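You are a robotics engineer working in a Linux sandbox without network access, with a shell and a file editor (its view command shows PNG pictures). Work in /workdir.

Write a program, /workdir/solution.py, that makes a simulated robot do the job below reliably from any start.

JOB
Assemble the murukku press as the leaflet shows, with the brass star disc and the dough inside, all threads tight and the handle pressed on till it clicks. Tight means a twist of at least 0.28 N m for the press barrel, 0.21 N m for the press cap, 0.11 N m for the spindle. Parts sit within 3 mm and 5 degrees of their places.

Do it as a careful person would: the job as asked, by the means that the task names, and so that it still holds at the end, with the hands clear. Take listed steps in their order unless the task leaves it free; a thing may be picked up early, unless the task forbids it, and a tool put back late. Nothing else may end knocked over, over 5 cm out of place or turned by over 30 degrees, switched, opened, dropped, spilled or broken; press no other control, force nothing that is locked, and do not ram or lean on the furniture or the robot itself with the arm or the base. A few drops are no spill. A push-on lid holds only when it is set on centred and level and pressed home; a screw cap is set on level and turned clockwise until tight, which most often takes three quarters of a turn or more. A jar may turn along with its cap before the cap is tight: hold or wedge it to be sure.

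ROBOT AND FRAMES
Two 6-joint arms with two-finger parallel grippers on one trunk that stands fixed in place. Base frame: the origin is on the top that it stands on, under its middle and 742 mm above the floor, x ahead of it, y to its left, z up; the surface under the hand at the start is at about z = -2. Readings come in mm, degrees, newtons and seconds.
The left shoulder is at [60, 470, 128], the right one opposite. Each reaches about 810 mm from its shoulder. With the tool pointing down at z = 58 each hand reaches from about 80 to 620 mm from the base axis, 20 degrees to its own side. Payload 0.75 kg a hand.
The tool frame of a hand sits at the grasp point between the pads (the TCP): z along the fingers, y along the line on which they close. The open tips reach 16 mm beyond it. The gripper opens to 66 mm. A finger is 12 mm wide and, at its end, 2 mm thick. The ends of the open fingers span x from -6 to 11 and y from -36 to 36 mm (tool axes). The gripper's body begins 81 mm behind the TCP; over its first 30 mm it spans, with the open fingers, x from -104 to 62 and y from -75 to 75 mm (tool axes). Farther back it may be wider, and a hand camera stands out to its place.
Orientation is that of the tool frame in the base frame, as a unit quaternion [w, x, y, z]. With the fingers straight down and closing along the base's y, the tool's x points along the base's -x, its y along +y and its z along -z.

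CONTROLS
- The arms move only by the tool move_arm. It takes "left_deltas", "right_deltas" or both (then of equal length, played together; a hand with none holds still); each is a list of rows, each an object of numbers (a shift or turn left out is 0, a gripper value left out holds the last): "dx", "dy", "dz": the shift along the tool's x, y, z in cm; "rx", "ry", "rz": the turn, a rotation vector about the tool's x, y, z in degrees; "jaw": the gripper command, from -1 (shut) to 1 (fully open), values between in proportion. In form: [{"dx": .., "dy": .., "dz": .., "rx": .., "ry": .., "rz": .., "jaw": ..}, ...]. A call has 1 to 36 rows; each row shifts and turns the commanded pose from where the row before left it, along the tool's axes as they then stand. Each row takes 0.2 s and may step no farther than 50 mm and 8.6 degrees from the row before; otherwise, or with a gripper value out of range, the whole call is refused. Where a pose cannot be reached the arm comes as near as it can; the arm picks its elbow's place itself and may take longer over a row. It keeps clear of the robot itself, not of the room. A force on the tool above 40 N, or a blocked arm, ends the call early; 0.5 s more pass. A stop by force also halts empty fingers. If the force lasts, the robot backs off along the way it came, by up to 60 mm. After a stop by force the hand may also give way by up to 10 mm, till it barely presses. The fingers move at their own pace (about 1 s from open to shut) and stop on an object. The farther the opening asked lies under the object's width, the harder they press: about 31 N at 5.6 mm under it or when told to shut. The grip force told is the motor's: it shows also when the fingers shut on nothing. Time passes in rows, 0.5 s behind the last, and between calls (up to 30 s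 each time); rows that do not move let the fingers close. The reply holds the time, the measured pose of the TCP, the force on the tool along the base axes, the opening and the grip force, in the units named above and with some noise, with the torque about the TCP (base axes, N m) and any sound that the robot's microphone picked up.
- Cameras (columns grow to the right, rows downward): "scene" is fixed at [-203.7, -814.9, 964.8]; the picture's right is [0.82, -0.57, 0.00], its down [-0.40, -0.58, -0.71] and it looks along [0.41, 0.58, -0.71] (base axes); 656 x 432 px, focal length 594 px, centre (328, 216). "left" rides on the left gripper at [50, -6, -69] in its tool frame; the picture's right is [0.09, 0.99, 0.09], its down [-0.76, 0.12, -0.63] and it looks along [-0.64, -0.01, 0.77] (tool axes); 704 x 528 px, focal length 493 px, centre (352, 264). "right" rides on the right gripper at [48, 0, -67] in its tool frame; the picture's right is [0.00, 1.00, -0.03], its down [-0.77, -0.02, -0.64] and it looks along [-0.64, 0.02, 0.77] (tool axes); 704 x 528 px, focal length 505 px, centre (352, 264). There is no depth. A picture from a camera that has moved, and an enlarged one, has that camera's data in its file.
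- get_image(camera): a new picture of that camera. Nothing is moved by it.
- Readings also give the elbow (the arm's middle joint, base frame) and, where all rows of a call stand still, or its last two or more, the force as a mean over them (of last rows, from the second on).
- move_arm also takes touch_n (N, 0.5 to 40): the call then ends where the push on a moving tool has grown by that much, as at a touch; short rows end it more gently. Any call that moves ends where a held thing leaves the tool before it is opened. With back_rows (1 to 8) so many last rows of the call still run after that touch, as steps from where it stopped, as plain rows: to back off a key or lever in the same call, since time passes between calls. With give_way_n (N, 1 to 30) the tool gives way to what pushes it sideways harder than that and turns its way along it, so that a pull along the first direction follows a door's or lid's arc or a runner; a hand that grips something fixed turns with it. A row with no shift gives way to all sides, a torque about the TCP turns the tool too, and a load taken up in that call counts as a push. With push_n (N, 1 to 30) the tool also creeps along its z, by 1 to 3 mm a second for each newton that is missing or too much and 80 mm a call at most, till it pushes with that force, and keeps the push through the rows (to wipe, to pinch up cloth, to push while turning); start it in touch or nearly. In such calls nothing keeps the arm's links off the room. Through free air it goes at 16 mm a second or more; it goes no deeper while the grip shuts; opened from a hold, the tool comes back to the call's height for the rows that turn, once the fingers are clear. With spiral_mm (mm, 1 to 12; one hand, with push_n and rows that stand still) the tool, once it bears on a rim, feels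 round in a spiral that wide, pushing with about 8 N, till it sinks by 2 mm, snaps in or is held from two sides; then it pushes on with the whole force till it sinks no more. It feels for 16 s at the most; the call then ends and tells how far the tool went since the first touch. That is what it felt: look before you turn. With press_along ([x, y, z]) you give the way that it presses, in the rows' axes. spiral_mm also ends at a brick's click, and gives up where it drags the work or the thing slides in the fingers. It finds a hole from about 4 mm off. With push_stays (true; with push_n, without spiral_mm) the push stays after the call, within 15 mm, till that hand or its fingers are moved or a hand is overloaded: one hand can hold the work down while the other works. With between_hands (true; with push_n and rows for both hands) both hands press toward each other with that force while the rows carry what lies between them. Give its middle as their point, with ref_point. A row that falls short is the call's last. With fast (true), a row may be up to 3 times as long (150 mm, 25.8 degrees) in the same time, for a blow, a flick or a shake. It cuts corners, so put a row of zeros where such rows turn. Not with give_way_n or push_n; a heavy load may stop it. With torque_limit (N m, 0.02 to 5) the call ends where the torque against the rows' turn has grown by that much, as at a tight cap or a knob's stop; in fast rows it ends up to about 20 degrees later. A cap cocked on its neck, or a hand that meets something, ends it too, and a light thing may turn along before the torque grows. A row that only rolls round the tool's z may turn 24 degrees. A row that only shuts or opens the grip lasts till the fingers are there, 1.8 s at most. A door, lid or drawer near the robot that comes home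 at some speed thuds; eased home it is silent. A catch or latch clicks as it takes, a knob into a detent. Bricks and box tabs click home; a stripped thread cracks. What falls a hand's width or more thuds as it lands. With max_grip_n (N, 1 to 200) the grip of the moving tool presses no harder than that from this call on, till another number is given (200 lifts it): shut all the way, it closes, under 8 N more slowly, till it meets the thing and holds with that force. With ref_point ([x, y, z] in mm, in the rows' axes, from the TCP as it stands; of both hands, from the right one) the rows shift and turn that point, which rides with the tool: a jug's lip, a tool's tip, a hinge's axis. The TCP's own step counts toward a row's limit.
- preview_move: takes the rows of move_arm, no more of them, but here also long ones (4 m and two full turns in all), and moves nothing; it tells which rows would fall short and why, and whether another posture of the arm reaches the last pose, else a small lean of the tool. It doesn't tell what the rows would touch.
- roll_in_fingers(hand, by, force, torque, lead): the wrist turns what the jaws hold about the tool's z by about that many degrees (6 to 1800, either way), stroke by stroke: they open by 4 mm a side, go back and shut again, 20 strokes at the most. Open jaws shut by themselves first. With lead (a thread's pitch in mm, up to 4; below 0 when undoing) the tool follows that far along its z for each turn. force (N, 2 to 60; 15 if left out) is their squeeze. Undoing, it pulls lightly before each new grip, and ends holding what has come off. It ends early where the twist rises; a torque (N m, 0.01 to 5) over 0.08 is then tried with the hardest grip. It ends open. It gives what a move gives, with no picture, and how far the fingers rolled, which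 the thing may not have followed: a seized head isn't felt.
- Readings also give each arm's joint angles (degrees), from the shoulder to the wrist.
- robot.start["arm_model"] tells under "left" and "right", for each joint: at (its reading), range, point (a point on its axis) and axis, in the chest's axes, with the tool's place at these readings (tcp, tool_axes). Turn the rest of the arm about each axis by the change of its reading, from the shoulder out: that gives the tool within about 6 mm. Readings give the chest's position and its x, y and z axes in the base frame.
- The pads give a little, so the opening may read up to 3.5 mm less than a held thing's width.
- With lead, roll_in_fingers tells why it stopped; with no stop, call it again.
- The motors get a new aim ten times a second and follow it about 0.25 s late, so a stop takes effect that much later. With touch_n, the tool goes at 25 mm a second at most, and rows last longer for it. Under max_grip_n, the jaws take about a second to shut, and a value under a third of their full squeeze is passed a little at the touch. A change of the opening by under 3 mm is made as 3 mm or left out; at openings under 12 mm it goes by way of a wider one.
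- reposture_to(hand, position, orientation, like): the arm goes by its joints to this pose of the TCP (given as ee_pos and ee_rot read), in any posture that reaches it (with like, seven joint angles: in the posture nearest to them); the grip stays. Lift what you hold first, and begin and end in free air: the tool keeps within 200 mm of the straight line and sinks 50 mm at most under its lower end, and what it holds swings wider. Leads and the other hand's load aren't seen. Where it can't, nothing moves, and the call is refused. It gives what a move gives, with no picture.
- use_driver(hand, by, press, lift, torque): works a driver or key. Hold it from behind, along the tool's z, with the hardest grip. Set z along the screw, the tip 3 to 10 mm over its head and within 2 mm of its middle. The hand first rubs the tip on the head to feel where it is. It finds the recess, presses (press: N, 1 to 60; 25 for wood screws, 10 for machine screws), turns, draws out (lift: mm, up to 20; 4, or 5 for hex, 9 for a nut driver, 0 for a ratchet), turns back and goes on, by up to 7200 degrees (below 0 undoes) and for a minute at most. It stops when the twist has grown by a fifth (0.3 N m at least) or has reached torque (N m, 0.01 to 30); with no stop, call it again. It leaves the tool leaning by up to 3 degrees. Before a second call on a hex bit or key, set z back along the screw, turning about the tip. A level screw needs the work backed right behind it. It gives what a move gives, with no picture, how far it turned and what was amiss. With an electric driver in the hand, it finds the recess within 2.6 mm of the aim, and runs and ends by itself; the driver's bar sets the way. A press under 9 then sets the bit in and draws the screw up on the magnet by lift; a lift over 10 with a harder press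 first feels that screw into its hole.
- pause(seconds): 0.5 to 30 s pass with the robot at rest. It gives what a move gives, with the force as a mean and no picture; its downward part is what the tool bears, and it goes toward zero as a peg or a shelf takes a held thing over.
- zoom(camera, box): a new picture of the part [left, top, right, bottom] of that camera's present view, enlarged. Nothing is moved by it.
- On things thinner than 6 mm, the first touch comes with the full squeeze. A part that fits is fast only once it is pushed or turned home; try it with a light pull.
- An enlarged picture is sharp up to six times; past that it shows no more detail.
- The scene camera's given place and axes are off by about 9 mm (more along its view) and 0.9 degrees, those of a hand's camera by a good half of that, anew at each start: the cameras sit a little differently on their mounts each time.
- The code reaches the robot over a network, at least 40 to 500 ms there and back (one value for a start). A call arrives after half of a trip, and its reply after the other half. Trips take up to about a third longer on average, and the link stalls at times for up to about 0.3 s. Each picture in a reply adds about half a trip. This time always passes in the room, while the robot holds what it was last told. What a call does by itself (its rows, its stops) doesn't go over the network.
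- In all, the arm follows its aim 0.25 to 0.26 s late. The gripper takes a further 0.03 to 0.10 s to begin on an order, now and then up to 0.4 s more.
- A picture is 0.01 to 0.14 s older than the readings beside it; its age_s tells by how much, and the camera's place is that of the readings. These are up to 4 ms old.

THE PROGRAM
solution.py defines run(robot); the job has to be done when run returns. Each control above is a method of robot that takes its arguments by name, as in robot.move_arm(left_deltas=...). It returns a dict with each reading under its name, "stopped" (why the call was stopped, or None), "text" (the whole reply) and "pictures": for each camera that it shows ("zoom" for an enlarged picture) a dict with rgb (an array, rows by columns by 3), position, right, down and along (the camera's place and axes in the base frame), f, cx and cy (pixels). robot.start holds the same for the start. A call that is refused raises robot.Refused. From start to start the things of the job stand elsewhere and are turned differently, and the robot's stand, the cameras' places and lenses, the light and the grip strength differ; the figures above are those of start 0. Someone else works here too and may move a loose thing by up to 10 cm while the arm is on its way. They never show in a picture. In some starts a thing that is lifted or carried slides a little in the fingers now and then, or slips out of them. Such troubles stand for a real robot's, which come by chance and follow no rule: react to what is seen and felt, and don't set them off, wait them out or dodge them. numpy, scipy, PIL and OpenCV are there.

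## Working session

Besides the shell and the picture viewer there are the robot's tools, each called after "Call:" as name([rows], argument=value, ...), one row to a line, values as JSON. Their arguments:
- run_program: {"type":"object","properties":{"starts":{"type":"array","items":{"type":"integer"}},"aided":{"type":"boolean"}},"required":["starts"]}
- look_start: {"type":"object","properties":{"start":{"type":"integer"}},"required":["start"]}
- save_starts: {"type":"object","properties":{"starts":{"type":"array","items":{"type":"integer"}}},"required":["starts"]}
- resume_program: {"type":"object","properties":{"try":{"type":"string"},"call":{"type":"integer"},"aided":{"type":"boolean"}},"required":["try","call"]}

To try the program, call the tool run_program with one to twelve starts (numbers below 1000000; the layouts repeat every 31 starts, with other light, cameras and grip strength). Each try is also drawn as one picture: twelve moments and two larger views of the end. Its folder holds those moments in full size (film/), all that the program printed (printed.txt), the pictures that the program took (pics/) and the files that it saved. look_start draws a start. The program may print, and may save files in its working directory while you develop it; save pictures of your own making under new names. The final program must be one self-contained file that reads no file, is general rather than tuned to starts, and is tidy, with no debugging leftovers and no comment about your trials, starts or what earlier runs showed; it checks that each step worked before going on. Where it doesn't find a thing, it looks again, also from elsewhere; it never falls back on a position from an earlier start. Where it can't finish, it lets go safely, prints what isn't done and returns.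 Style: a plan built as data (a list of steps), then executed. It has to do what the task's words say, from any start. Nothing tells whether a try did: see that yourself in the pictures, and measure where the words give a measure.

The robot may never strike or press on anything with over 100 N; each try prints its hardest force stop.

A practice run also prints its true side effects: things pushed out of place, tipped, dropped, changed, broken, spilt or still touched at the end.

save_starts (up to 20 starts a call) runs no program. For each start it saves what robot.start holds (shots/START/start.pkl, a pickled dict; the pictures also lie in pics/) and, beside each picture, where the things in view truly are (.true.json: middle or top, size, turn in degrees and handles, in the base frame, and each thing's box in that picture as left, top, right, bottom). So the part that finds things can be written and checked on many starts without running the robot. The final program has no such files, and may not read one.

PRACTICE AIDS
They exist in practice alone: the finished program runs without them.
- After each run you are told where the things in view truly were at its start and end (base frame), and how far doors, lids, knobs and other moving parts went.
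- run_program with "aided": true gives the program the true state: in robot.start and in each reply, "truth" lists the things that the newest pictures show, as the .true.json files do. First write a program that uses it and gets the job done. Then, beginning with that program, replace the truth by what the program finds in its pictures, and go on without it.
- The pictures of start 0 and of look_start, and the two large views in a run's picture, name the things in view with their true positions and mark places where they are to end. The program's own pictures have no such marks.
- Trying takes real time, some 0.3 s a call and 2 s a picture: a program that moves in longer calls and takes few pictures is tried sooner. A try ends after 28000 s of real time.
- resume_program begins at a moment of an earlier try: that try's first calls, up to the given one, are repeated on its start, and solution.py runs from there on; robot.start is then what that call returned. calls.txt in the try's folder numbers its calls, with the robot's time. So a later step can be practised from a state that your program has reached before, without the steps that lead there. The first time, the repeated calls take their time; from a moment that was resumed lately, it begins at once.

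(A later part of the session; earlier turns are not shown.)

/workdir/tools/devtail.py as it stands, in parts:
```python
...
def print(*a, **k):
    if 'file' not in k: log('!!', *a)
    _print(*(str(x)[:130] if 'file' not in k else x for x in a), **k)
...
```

Call:
run_program(starts=[185,186,187,188,189,190,191,192,193,194,195,196])

```text
start 185: the program ran to its end; ended at 1054 s after 632 calls; force stops 0; side effects: none; picture: runs/116_start185/film.png
truly, at the start (base frame, mm): press tripod middle [305.0, -49.0, 40.0], turned 28.0 degrees; star disc middle [172.0, 153.0, 13.0], turned 104.0 degrees; dough roll middle [313.0, 256.0, 34.0], turned 109.0 degrees; piston middle [207.0, -270.0, 16.0], turned 137.0 degrees; press barrel middle [324.0, 155.0, 48.0], turned 176.0 degrees; press cap middle [365.0, -252.0, 18.0], turned -164.0 degrees; spindle middle [403.0, -367.0, 55.0], turned -121.0 degrees; wooden handle middle [263.0, -390.0, 13.0], turned 155.0 degrees; murukku press leaflet middle [552.0, -13.0, 132.0], turned -80.0 degrees; disc tray middle [233.0, 211.0, 5.0], turned -81.0 degrees; spindle tray middle [316.0, -320.0, 17.0], turned -82.0 degrees; noodle disc middle [153.0, 248.0, 13.0], turned -81.0 degrees
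truly, at the end (base frame, mm): press tripod middle [149.0, -73.0, 40.0], turned -1.0 degrees; dough roll middle [147.0, -91.0, 103.0], turned 68.0 degrees; press barrel middle [149.0, -92.0, 117.0], turned -31.0 degrees; press cap middle [149.0, -92.0, 169.0], turned 16.0 degrees; spindle middle [149.0, -92.0, 210.0], turned 51.0 degrees; wooden handle middle [149.0, -92.0, 259.0], turned -104.0 degrees; spindle tray middle [316.0, -320.0, 17.0], turned -82.0 degrees; disc tray middle [233.0, 211.0, 5.0], turned -81.0 degrees; napkin middle [353.0, -624.0, 22.0], its own corners [[350.0, -605.0, 0.0], [358.0, -724.0, 7.0], [396.0, -734.0, 0.0], [410.0, -497.0, 0.0]], 30% lying open; murukku press leaflet middle [552.0, -13.0, 132.0], turned -80.0 degrees
stand the tripod within reach: the tripod has been moved
The press is assembled.

start 186: the program ran to its end; ended at 1056 s after 594 calls; force stops 0; side effects: none; picture: runs/116_start186/film.png
truly, at the start (base frame, mm): press tripod middle [327.0, -34.0, 33.0], turned -82.0 degrees; star disc middle [309.0, 179.0, 12.0], turned -117.0 degrees; dough roll middle [423.0, 260.0, 29.0], turned 95.0 degrees; piston middle [220.0, -301.0, 13.0], turned 76.0 degrees; press barrel middle [435.0, 182.0, 41.0], turned 63.0 degrees; press cap middle [393.0, -322.0, 14.0], turned 6.0 degrees; spindle middle [354.0, -408.0, 47.0], turned 29.0 degrees; wooden handle middle [257.0, -385.0, 10.0], turned 164.0 degrees; disc tray middle [380.0, 222.0, 4.0], turned -97.0 degrees; noodle disc middle [316.0, 280.0, 12.0], turned -97.0 degrees; murukku press leaflet middle [626.0, -109.0, 130.0], turned -94.0 degrees; spindle tray middle [303.0, -367.0, 13.0], turned -97.0 degrees
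truly, at the end (base frame, mm): press tripod middle [171.0, -88.0, 33.0], turned -148.0 degrees; star disc middle [161.0, -74.0, 60.0], turned -174.0 degrees; dough roll middle [163.0, -75.0, 88.0], turned -46.0 degrees; press barrel middle [162.0, -74.0, 101.0], turned 170.0 degrees; press cap middle [162.0, -74.0, 146.0], turned -82.0 degrees; spindle middle [162.0, -74.0, 182.0], turned 51.0 degrees; wooden handle middle [162.0, -74.0, 224.0], turned -100.0 degrees; noodle disc middle [318.0, 281.0, 12.0], turned -97.0 degrees; spindle tray middle [303.0, -367.0, 13.0], turned -97.0 degrees; disc tray middle [382.0, 223.0, 4.0], turned -97.0 degrees; napkin middle [293.0, -615.0, 21.0], its own corners [[296.0, -596.0, -2.0], [274.0, -713.0, 6.0], [309.0, -733.0, -2.0], [380.0, -505.0, -2.0]], 30% lying open; murukku press leaflet middle [626.0, -109.0, 130.0], turned -94.0 degrees
put the dough into the barrel: the dough has been moved
The press is assembled.

start 187: the program ran to its end; ended at 1074 s after 610 calls; force stops 0; side effects: none; picture: runs/116_start187/film.png
truly, at the start (base frame, mm): press tripod middle [355.0, -84.0, 38.0], turned -176.0 degrees; star disc middle [206.0, 141.0, 11.0], turned -94.0 degrees; dough roll middle [324.0, 274.0, 32.0], turned 118.0 degrees; piston middle [262.0, -307.0, 14.0], turned 114.0 degrees; press barrel middle [358.0, 149.0, 46.0], turned -129.0 degrees; press cap middle [396.0, -261.0, 15.0], turned -37.0 degrees; spindle middle [422.0, -353.0, 53.0], turned -115.0 degrees; wooden handle middle [325.0, -392.0, 10.0], turned -136.0 degrees; disc tray middle [262.0, 205.0, 3.0], turned -77.0 degrees; spindle tray middle [332.0, -344.0, 15.0], turned -72.0 degrees; noodle disc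 middle [181.0, 241.0, 11.0], turned -77.0 degrees; murukku press leaflet middle [573.0, -53.0, 129.0], turned -79.0 degrees
truly, at the end (base frame, mm): press tripod middle [127.0, -95.0, 38.0], turned 122.0 degrees; dough roll middle [144.0, -87.0, 101.0], turned 72.0 degrees; piston middle [144.0, -86.0, 144.0], turned 156.0 degrees; press barrel middle [144.0, -85.0, 115.0], turned -116.0 degrees; press cap middle [144.0, -85.0, 167.0], turned 87.0 degrees; spindle middle [144.0, -85.0, 209.0], turned 156.0 degrees; wooden handle middle [144.0, -85.0, 258.0], turned -103.0 degrees; spindle tray middle [332.0, -344.0, 15.0], turned -72.0 degrees; noodle disc middle [181.0, 241.0, 11.0], turned -77.0 degrees; disc tray middle [262.0, 205.0, 3.0], turned -77.0 degrees; napkin middle [404.0, -633.0, 19.0], its own corners [[401.0, -614.0, -3.0], [415.0, -733.0, 5.0], [454.0, -741.0, -3.0], [454.0, -503.0, -3.0]], 30% lying open; murukku press leaflet middle [573.0, -53.0, 129.0], turned -79.0 degrees
stand the tripod within reach: the tripod has been moved
The press is assembled.

start 188: the program ran to its end; ended at 958 s after 566 calls; force stops 0; side effects: none; picture: runs/116_start188/film.png
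truly, at the start (base frame, mm): press tripod middle [351.0, -43.0, 29.0], turned -161.0 degrees; star disc middle [242.0, 211.0, 5.0], turned 101.0 degrees; dough roll middle [367.0, 288.0, 24.0], turned 29.0 degrees; piston middle [285.0, -291.0, 7.0], turned 103.0 degrees; press barrel middle [366.0, 183.0, 37.0], turned -47.0 degrees; press cap middle [419.0, -227.0, 9.0], turned 124.0 degrees; spindle middle [458.0, -344.0, 44.0], turned -40.0 degrees; wooden handle middle [320.0, -383.0, 4.0], turned -164.0 degrees; disc tray middle [315.0, 259.0, -2.0], turned -93.0 degrees; noodle disc middle [243.0, 313.0, 5.0], turned -93.0 degrees; spindle tray middle [373.0, -309.0, 8.0], turned -76.0 degrees; murukku press leaflet middle [604.0, 23.0, 124.0], turned -84.0 degrees
truly, at the end (base frame, mm): press tripod middle [172.0, -96.0, 29.0], turned -129.0 degrees; dough roll middle [158.0, -85.0, 88.0], turned -18.0 degrees; piston middle [158.0, -85.0, 128.0], turned 139.0 degrees; press barrel middle [158.0, -85.0, 101.0], turned -90.0 degrees; press cap middle [158.0, -85.0, 150.0], turned 179.0 degrees; spindle middle [158.0, -85.0, 188.0], turned -7.0 degrees; wooden handle middle [158.0, -85.0, 233.0], turned -105.0 degrees; noodle disc middle [243.0, 313.0, 5.0], turned -93.0 degrees; disc tray middle [315.0, 259.0, -2.0], turned -93.0 degrees; spindle tray middle [373.0, -309.0, 8.0], turned -76.0 degrees; napkin middle [359.0, -570.0, 14.0], its own corners [[359.0, -552.0, -8.0], [357.0, -671.0, 0.0], [395.0, -684.0, -8.0], [426.0, -448.0, -8.0]], 30% lying open
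The press is assembled.

start 189: the program ran to its end; ended at 957 s after 562 calls; force stops 0; side effects: none; picture: runs/116_start189/film.png
truly, at the start (base frame, mm): press tripod middle [298.0, 23.0, 36.0], turned 18.0 degrees; star disc middle [253.0, 236.0, 12.0], turned 86.0 degrees; dough roll middle [394.0, 338.0, 31.0], turned -29.0 degrees; press barrel middle [388.0, 224.0, 44.0], turned -60.0 degrees; press cap middle [396.0, -216.0, 16.0], turned -165.0 degrees; spindle middle [375.0, -309.0, 50.0], turned -6.0 degrees; wooden handle middle [265.0, -310.0, 11.0], turned -174.0 degrees; disc tray middle [323.0, 282.0, 5.0], turned -98.0 degrees; noodle disc middle [264.0, 344.0, 12.0], turned -98.0 degrees; spindle tray middle [337.0, -253.0, 15.0], turned -94.0 degrees; murukku press leaflet middle [627.0, 47.0, 132.0], turned -87.0 degrees
truly, at the end (base frame, mm): press tripod middle [158.0, -56.0, 36.0], turned 15.0 degrees; dough roll middle [162.0, -73.0, 92.0], turned -90.0 degrees; piston middle [163.0, -73.0, 131.0], turned -168.0 degrees; press barrel middle [162.0, -73.0, 106.0], turned 54.0 degrees; press cap middle [162.0, -73.0, 153.0], turned 100.0 degrees; spindle middle [162.0, -73.0, 189.0], turned -34.0 degrees; wooden handle middle [162.0, -73.0, 234.0], turned -101.0 degrees; noodle disc middle [264.0, 344.0, 12.0], turned -98.0 degrees; disc tray middle [323.0, 282.0, 5.0], turned -98.0 degrees; spindle tray middle [337.0, -253.0, 15.0], turned -94.0 degrees; napkin middle [355.0, -536.0, 22.0], its own corners [[356.0, -517.0, -1.0], [348.0, -636.0, 7.0], [386.0, -651.0, -1.0], [428.0, -416.0, -1.0]], 30% lying open
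set the barrel into the ring: stopped in row 7 (left hand): the held thing left the tool; the commanded pose is now the measured one
The press is assembled.

start 190: the program ran to its end; ended at 984 s after 608 calls; force stops 0; side effects: none; picture: runs/116_start190/film.png
truly, at the start (base frame, mm): press tripod middle [414.0, 16.0, 39.0], turned 159.0 degrees; star disc middle [295.0, 317.0, 10.0], turned -117.0 degrees; dough roll middle [438.0, 355.0, 32.0], turned -128.0 degrees; piston middle [220.0, -182.0, 15.0], turned -51.0 degrees; press barrel middle [425.0, 256.0, 47.0], turned -96.0 degrees; press cap middle [406.0, -185.0, 16.0], turned -42.0 degrees; spindle middle [368.0, -309.0, 54.0], turned -69.0 degrees; wooden handle middle [255.0, -295.0, 11.0], turned 153.0 degrees; spindle tray middle [321.0, -241.0, 16.0], turned -96.0 degrees; disc tray middle [379.0, 348.0, 3.0], turned -107.0 degrees; noodle disc middle [328.0, 418.0, 10.0], turned -107.0 degrees; murukku press leaflet middle [633.0, 139.0, 130.0], turned -94.0 degrees
truly, at the end (base frame, mm): press tripod middle [133.0, -98.0, 39.0], turned 147.0 degrees; dough roll middle [142.0, -82.0, 102.0], turned 167.0 degrees; piston middle [144.0, -83.0, 145.0], turned -9.0 degrees; press barrel middle [144.0, -82.0, 116.0], turned -177.0 degrees; press cap middle [144.0, -82.0, 169.0], turned -20.0 degrees; spindle middle [144.0, -82.0, 210.0], turned -96.0 degrees; wooden handle middle [144.0, -82.0, 260.0], turned -96.0 degrees; noodle disc middle [328.0, 418.0, 10.0], turned -107.0 degrees; spindle tray middle [321.0, -241.0, 16.0], turned -96.0 degrees; disc tray middle [379.0, 348.0, 3.0], turned -107.0 degrees; napkin middle [294.0, -513.0, 20.0],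 its own corners [[296.0, -494.0, -2.0], [276.0, -612.0, 6.0], [311.0, -630.0, -2.0], [378.0, -402.0, -2.0]], 30% lying open; murukku press leaflet middle [633.0, 139.0, 130.0], turned -94.0 degrees
set the barrel into the ring: stopped in row 4 (left hand): the held thing left the tool; the commanded pose is now the measured one
The press is assembled.

start 191: the program ran to its end; ended at 1086 s after 581 calls; force stops 0; side effects: none; picture: runs/116_start191/film.png
truly, at the start (base frame, mm): press tripod middle [287.0, -35.0, 35.0], turned 105.0 degrees; star disc middle [210.0, 192.0, 9.0], turned 79.0 degrees; dough roll middle [310.0, 312.0, 29.0], turned -138.0 degrees; piston middle [228.0, -250.0, 11.0], turned -80.0 degrees; press barrel middle [341.0, 196.0, 43.0], turned -174.0 degrees; press cap middle [379.0, -209.0, 13.0], turned -63.0 degrees; spindle middle [386.0, -292.0, 50.0], turned 133.0 degrees; wooden handle middle [263.0, -344.0, 8.0], turned -149.0 degrees; disc tray middle [275.0, 244.0, 1.0], turned -88.0 degrees; spindle tray middle [309.0, -276.0, 12.0], turned -76.0 degrees; murukku press leaflet middle [552.0, 43.0, 127.0], turned -89.0 degrees
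truly, at the end (base frame, mm): press tripod middle [129.0, -91.0, 35.0], turned 122.0 degrees; dough roll middle [145.0, -82.0, 97.0], turned 177.0 degrees; piston middle [145.0, -81.0, 139.0], turned -60.0 degrees; press barrel middle [145.0, -81.0, 111.0], turned -96.0 degrees; press cap middle [145.0, -81.0, 162.0], turned -3.0 degrees; spindle middle [145.0, -81.0, 203.0], turned 46.0 degrees; wooden handle middle [145.0, -81.0, 251.0], turned -103.0 degrees; spindle tray middle [309.0, -276.0, 12.0], turned -76.0 degrees; noodle disc middle [205.0, 296.0, 9.0], turned -88.0 degrees; disc tray middle [275.0, 244.0, 1.0], turned -88.0 degrees; napkin middle [304.0, -591.0, 18.0], its own corners [[304.0, -573.0, -5.0], [298.0, -692.0, 3.0], [335.0, -706.0, -5.0], [375.0, -472.0, -5.0]], 30% lying open; murukku press leaflet middle [552.0, 43.0, 127.0], turned -89.0 degrees
stand the tripod within reach: the tripod has been moved
The press is assembled.

start 192: the program ran to its end; ended at 924 s after 577 calls; force stops 0; side effects: none; picture: runs/116_start192/film.png
truly, at the start (base frame, mm): press tripod middle [190.0, -39.0, 30.0], turned 92.0 degrees; star disc middle [108.0, 168.0, 5.0], turned -129.0 degrees; dough roll middle [254.0, 248.0, 25.0], turned -33.0 degrees; piston middle [259.0, -277.0, 7.0], turned -14.0 degrees; press barrel middle [246.0, 129.0, 38.0], turned 174.0 degrees; press cap middle [409.0, -247.0, 8.0], turned 70.0 degrees; spindle middle [418.0, -325.0, 45.0], turned 145.0 degrees; wooden handle middle [320.0, -343.0, 4.0], turned -179.0 degrees; murukku press leaflet middle [537.0, 44.0, 123.0], turned -76.0 degrees; spindle tray middle [353.0, -296.0, 8.0], turned -77.0 degrees; disc tray middle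 [181.0, 202.0, -3.0], turned -102.0 degrees; noodle disc middle [128.0, 268.0, 5.0], turned -102.0 degrees
truly, at the end (base frame, mm): press tripod middle [132.0, -91.0, 30.0], turned 124.0 degrees; dough roll middle [147.0, -80.0, 91.0], turned -65.0 degrees; piston middle [147.0, -80.0, 133.0], turned 21.0 degrees; press barrel middle [147.0, -81.0, 105.0], turned -123.0 degrees; press cap middle [147.0, -81.0, 156.0], turned -152.0 degrees; spindle middle [147.0, -81.0, 196.0], turned -177.0 degrees; wooden handle middle [147.0, -81.0, 243.0], turned -104.0 degrees; spindle tray middle [353.0, -296.0, 8.0], turned -77.0 degrees; noodle disc middle [128.0, 268.0, 5.0], turned -102.0 degrees; disc tray middle [181.0, 202.0, -3.0], turned -102.0 degrees; napkin middle [387.0, -581.0, 13.0], its own corners [[383.0, -562.0, -9.0], [400.0, -680.0, -1.0], [439.0, -687.0, -9.0], [434.0, -449.0, -9.0]], 30% lying open; murukku press leaflet middle [537.0, 44.0, 123.0], turned -76.0 degrees
The press is assembled.

start 193: the program ran to its end; ended at 984 s after 597 calls; force stops 0; side effects: none; picture: runs/116_start193/film.png
truly, at the start (base frame, mm): press tripod middle [364.0, -21.0, 34.0], turned 149.0 degrees; star disc middle [314.0, 204.0, 9.0], turned -108.0 degrees; dough roll middle [444.0, 280.0, 29.0], turned 92.0 degrees; piston middle [151.0, -238.0, 11.0], turned -106.0 degrees; press barrel middle [440.0, 154.0, 43.0], turned -60.0 degrees; press cap middle [318.0, -232.0, 13.0], turned 121.0 degrees; spindle middle [347.0, -316.0, 49.0], turned -111.0 degrees; wooden handle middle [220.0, -323.0, 8.0], turned -20.0 degrees; disc tray middle [386.0, 236.0, 1.0], turned -103.0 degrees; noodle disc middle [332.0, 300.0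, 9.0], turned -103.0 degrees; murukku press leaflet middle [596.0, -116.0, 127.0], turned -98.0 degrees; spindle tray middle [261.0, -275.0, 12.0], turned -79.0 degrees
truly, at the end (base frame, mm): press tripod middle [134.0, -88.0, 34.0], turned 121.0 degrees; dough roll middle [149.0, -78.0, 95.0], turned 37.0 degrees; press barrel middle [150.0, -78.0, 110.0], turned -49.0 degrees; press cap middle [150.0, -78.0, 160.0], turned -125.0 degrees; spindle middle [150.0, -78.0, 200.0], turned -155.0 degrees; wooden handle middle [150.0, -78.0, 248.0], turned 77.0 degrees; spindle tray middle [261.0, -275.0, 12.0], turned -79.0 degrees; noodle disc middle [332.0, 300.0, 9.0], turned -103.0 degrees; disc tray middle [386.0, 236.0, 1.0], turned -103.0 degrees; napkin middle [229.0, -608.0, 18.0], its own corners [[233.0, -590.0, -5.0], [204.0, -705.0, 3.0], [238.0, -727.0, -5.0], [322.0, -504.0, -5.0]], 30% lying open; murukku press leaflet middle [596.0, -116.0, 127.0], turned -98.0 degrees
The press is assembled.

start 194: the program ran to its end; ended at 1042 s after 591 calls; force stops 0; side effects: none; picture: runs/116_start194/film.png
truly, at the start (base frame, mm): press tripod middle [334.0, 96.0, 30.0], turned 104.0 degrees; star disc middle [353.0, 327.0, 5.0], turned 85.0 degrees; dough roll middle [471.0, 410.0, 24.0], turned -126.0 degrees; piston middle [213.0, -194.0, 8.0], turned -56.0 degrees; press barrel middle [471.0, 342.0, 37.0], turned 137.0 degrees; press cap middle [374.0, -242.0, 9.0], turned 13.0 degrees; spindle middle [350.0, -328.0, 44.0], turned -20.0 degrees; wooden handle middle [233.0, -275.0, 5.0], turned -166.0 degrees; murukku press leaflet middle [615.0, 18.0, 125.0], turned -97.0 degrees; spindle tray middle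 [292.0, -259.0, 9.0], turned -104.0 degrees; noodle disc middle [351.0, 418.0, 5.0], turned -89.0 degrees; disc tray middle [418.0, 372.0, -2.0], turned -89.0 degrees
truly, at the end (base frame, mm): press tripod middle [157.0, -90.0, 30.0], turned 125.0 degrees; dough roll middle [171.0, -81.0, 87.0], turned 152.0 degrees; press barrel middle [171.0, -80.0, 100.0], turned 177.0 degrees; press cap middle [171.0, -80.0, 148.0], turned 170.0 degrees; spindle middle [171.0, -80.0, 186.0], turned 36.0 degrees; wooden handle middle [171.0, -80.0, 230.0], turned -106.0 degrees; spindle tray middle [292.0, -259.0, 9.0], turned -104.0 degrees; noodle disc middle [351.0, 418.0, 5.0], turned -89.0 degrees; disc tray middle [418.0, 372.0, -2.0], turned -89.0 degrees; napkin middle [250.0, -511.0, 15.0], its own corners [[253.0, -492.0, -7.0], [226.0, -608.0, 1.0], [260.0, -629.0, -7.0], [341.0, -405.0, -7.0]], 30% lying open
The press is assembled.

start 195: the program ran to its end; ended at 1013 s after 611 calls; force stops 0; side effects: none; picture: runs/116_start195/film.png
truly, at the start (base frame, mm): press tripod middle [281.0, -25.0, 29.0], turned -16.0 degrees; star disc middle [197.0, 200.0, 5.0], turned -103.0 degrees; dough roll middle [305.0, 332.0, 24.0], turned -70.0 degrees; piston middle [250.0, -293.0, 7.0], turned -179.0 degrees; press barrel middle [340.0, 217.0, 36.0], turned -135.0 degrees; press cap middle [407.0, -269.0, 9.0], turned -142.0 degrees; spindle middle [453.0, -348.0, 43.0], turned -84.0 degrees; wooden handle middle [303.0, -391.0, 4.0], turned 176.0 degrees; spindle tray middle [350.0, -318.0, 8.0], turned -75.0 degrees; disc tray middle [262.0, 255.0, -2.0], turned -83.0 degrees; murukku press leaflet middle [574.0, 34.0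, 124.0], turned -82.0 degrees; noodle disc middle [183.0, 297.0, 5.0], turned -83.0 degrees
truly, at the end (base frame, mm): press tripod middle [173.0, -70.0, 29.0], turned -9.0 degrees; dough roll middle [170.0, -88.0, 85.0], turned -120.0 degrees; press barrel middle [170.0, -87.0, 99.0], turned -122.0 degrees; press cap middle [170.0, -87.0, 146.0], turned 26.0 degrees; spindle middle [170.0, -87.0, 183.0], turned -74.0 degrees; wooden handle middle [170.0, -87.0, 227.0], turned -105.0 degrees; spindle tray middle [350.0, -318.0, 8.0], turned -75.0 degrees; noodle disc middle [183.0, 297.0, 5.0], turned -83.0 degrees; disc tray middle [262.0, 255.0, -2.0], turned -83.0 degrees; napkin middle [361.0, -593.0, 15.0], its own corners [[360.0, -575.0, -8.0], [362.0, -694.0, 0.0], [401.0, -705.0, -8.0], [423.0, -469.0, -8.0]], 30% lying open; murukku press leaflet middle [574.0, 34.0, 124.0], turned -82.0 degrees
lay the star disc into the ring: the star disc does not sit right
lay the star disc into the ring: the fingers have missed the star disc
The press is assembled.

start 196: the program ran to its end; ended at 897 s after 561 calls; force stops 0; side effects: none; picture: runs/116_start196/film.png
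truly, at the start (base frame, mm): press tripod middle [306.0, 5.0, 35.0], turned 115.0 degrees; star disc middle [252.0, 248.0, 12.0], turned -79.0 degrees; dough roll middle [382.0, 349.0, 31.0], turned 20.0 degrees; piston middle [217.0, -220.0, 14.0], turned -57.0 degrees; press barrel middle [389.0, 207.0, 43.0], turned -29.0 degrees; press cap middle [386.0, -245.0, 15.0], turned 38.0 degrees; spindle middle [374.0, -330.0, 49.0], turned -63.0 degrees; wooden handle middle [260.0, -333.0, 11.0], turned 180.0 degrees; disc tray middle [331.0, 290.0, 5.0], turned -98.0 degrees; murukku press leaflet middle [573.0, 61.0, 131.0], turned -94.0 degrees; noodle disc middle [266.0, 353.0, 12.0], turned -98.0 degrees; spindle tray middle [298.0, -281.0, 15.0], turned -99.0 degrees
truly, at the end (base frame, mm): press tripod middle [150.0, -93.0, 35.0], turned 123.0 degrees; dough roll middle [164.0, -85.0, 92.0], turned -43.0 degrees; press barrel middle [164.0, -84.0, 105.0], turned 54.0 degrees; press cap middle [164.0, -84.0, 152.0], turned -126.0 degrees; spindle middle [164.0, -84.0, 189.0], turned -155.0 degrees; wooden handle middle [164.0, -84.0, 232.0], turned -105.0 degrees; noodle disc middle [266.0, 353.0, 12.0], turned -98.0 degrees; spindle tray middle [298.0, -281.0, 15.0], turned -99.0 degrees; disc tray middle [331.0, 290.0, 5.0], turned -98.0 degrees; napkin middle [252.0, -527.0, 22.0], its own corners [[254.0, -509.0, -1.0], [234.0, -626.0, 7.0], [269.0, -645.0, -1.0], [337.0, -417.0, -1.0]], 30% lying open; murukku press leaflet middle [573.0, 61.0, 131.0], turned -94.0 degrees
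The press is assembled.
```

```bash
cd /workdir && ls runs/116_start195/pics | grep png | head -100 | tr '\n' ' '; python - <<'EOF'
z={185:(40,117,169,259),186:(33,101,146,224),187:(38,115,167,258),188:(29,101,150,233),189:(36,106,153,234),190:(39,116,169,260),191:(35,111,162,251),192:(30,105,156,243),193:(34,110,160,248),194:(30,100,148,230),195:(29,99,146,227),196:(35,105,152,232)}
print()
for k,(t,b,c,h) in z.items(): print(k,'barrel %.3f handle %.3f  handle off %.1f mm'%((b-t)/(c-t),(h-c)/(c-t),h-c-0.695*(c-t)))
EOF
```

```text
000_left.png 000_right.png 000_scene.png 004_left.png 006_left.png 008_left.png 011_left.png 013_left.png 016_left.png 018_left.png 020_left.png 023_left.png 025_left.png 028_left.png 030_left.png 033_left.png 035_left.png 039_right.png 041_right.png 044_right.png 046_right.png 049_right.png 051_right.png 053_right.png 056_right.png 058_right.png 060_right.png 063_right.png 065_right.png 068_right.png 070_right.png 075_right.png 077_right.png 090_right.png 094_left.png 098_left.png 100_left.png 109_left.png 111_left.png 115_left.png 117_left.png 124_right.png 127_right.png 129_right.png 133_right.png 135_right.png 146_right.png 149_right.png 152_left.png 156_left.png 158_left.png 174_left.png 176_left.png 180_left.png 182_left.png 192_left.png 194_left.png 200_right.png 202_right.png 205_right.png 232_right.png 253_right.png 273_right.png 291_right.png 294_left.png 298_left.png 300_left.png 309_left.png 311_left.png 323_left.png 336_right.png 339_right.png 341_right.png 348_right.png 350_right.png 353_right.png 360_right.png 363_right.png 366_right.png 376_right.png 378_right.png 388_right.png 390_right.png 394_right.png 396_right.png 399_right.png 419_right.png 436_right.png 457_right.png 477_right.png 480_right.png 482_right.png 487_right.png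 490_right.png 493_right.png 496_right.png 500_right.png 502_right.png 505_right.png 532_right.png 
185 barrel 0.597 handle 0.698  handle off 0.3 mm
186 barrel 0.602 handle 0.690  handle off -0.5 mm
187 barrel 0.597 handle 0.705  handle off 1.3 mm
188 barrel 0.595 handle 0.686  handle off -1.1 mm
189 barrel 0.598 handle 0.692  handle off -0.3 mm
190 barrel 0.592 handle 0.700  handle off 0.7 mm
191 barrel 0.598 handle 0.701  handle off 0.7 mm
192 barrel 0.595 handle 0.690  handle off -0.6 mm
193 barrel 0.603 handle 0.698  handle off 0.4 mm
194 barrel 0.593 handle 0.695  handle off -0.0 mm
195 barrel 0.598 handle 0.692  handle off -0.3 mm
196 barrel 0.598 handle 0.684  handle off -1.3 mm
```

```bash
cd /workdir && python - <<'EOF'
import cv2,numpy as np
n=['100_left','109_left','111_left','115_left','117_left','124_right','127_right','129_right','133_right','135_right','146_right','149_right','152_left','156_left','158_left','174_left','176_left','180_left','182_left','192_left']
ims=[]
for k in n:
    im=cv2.resize(cv2.imread(f'runs/116_start195/pics/{k}.png'),(352,264)); cv2.putText(im,k,(4,16),0,0.55,(0,255,255),1); ims.append(im)
cv2.imwrite('tmp/m.png',np.vstack([np.hstack(ims[i:i+5]) for i in range(0,20,5)]))
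EOF
```

```text
(no output)
```

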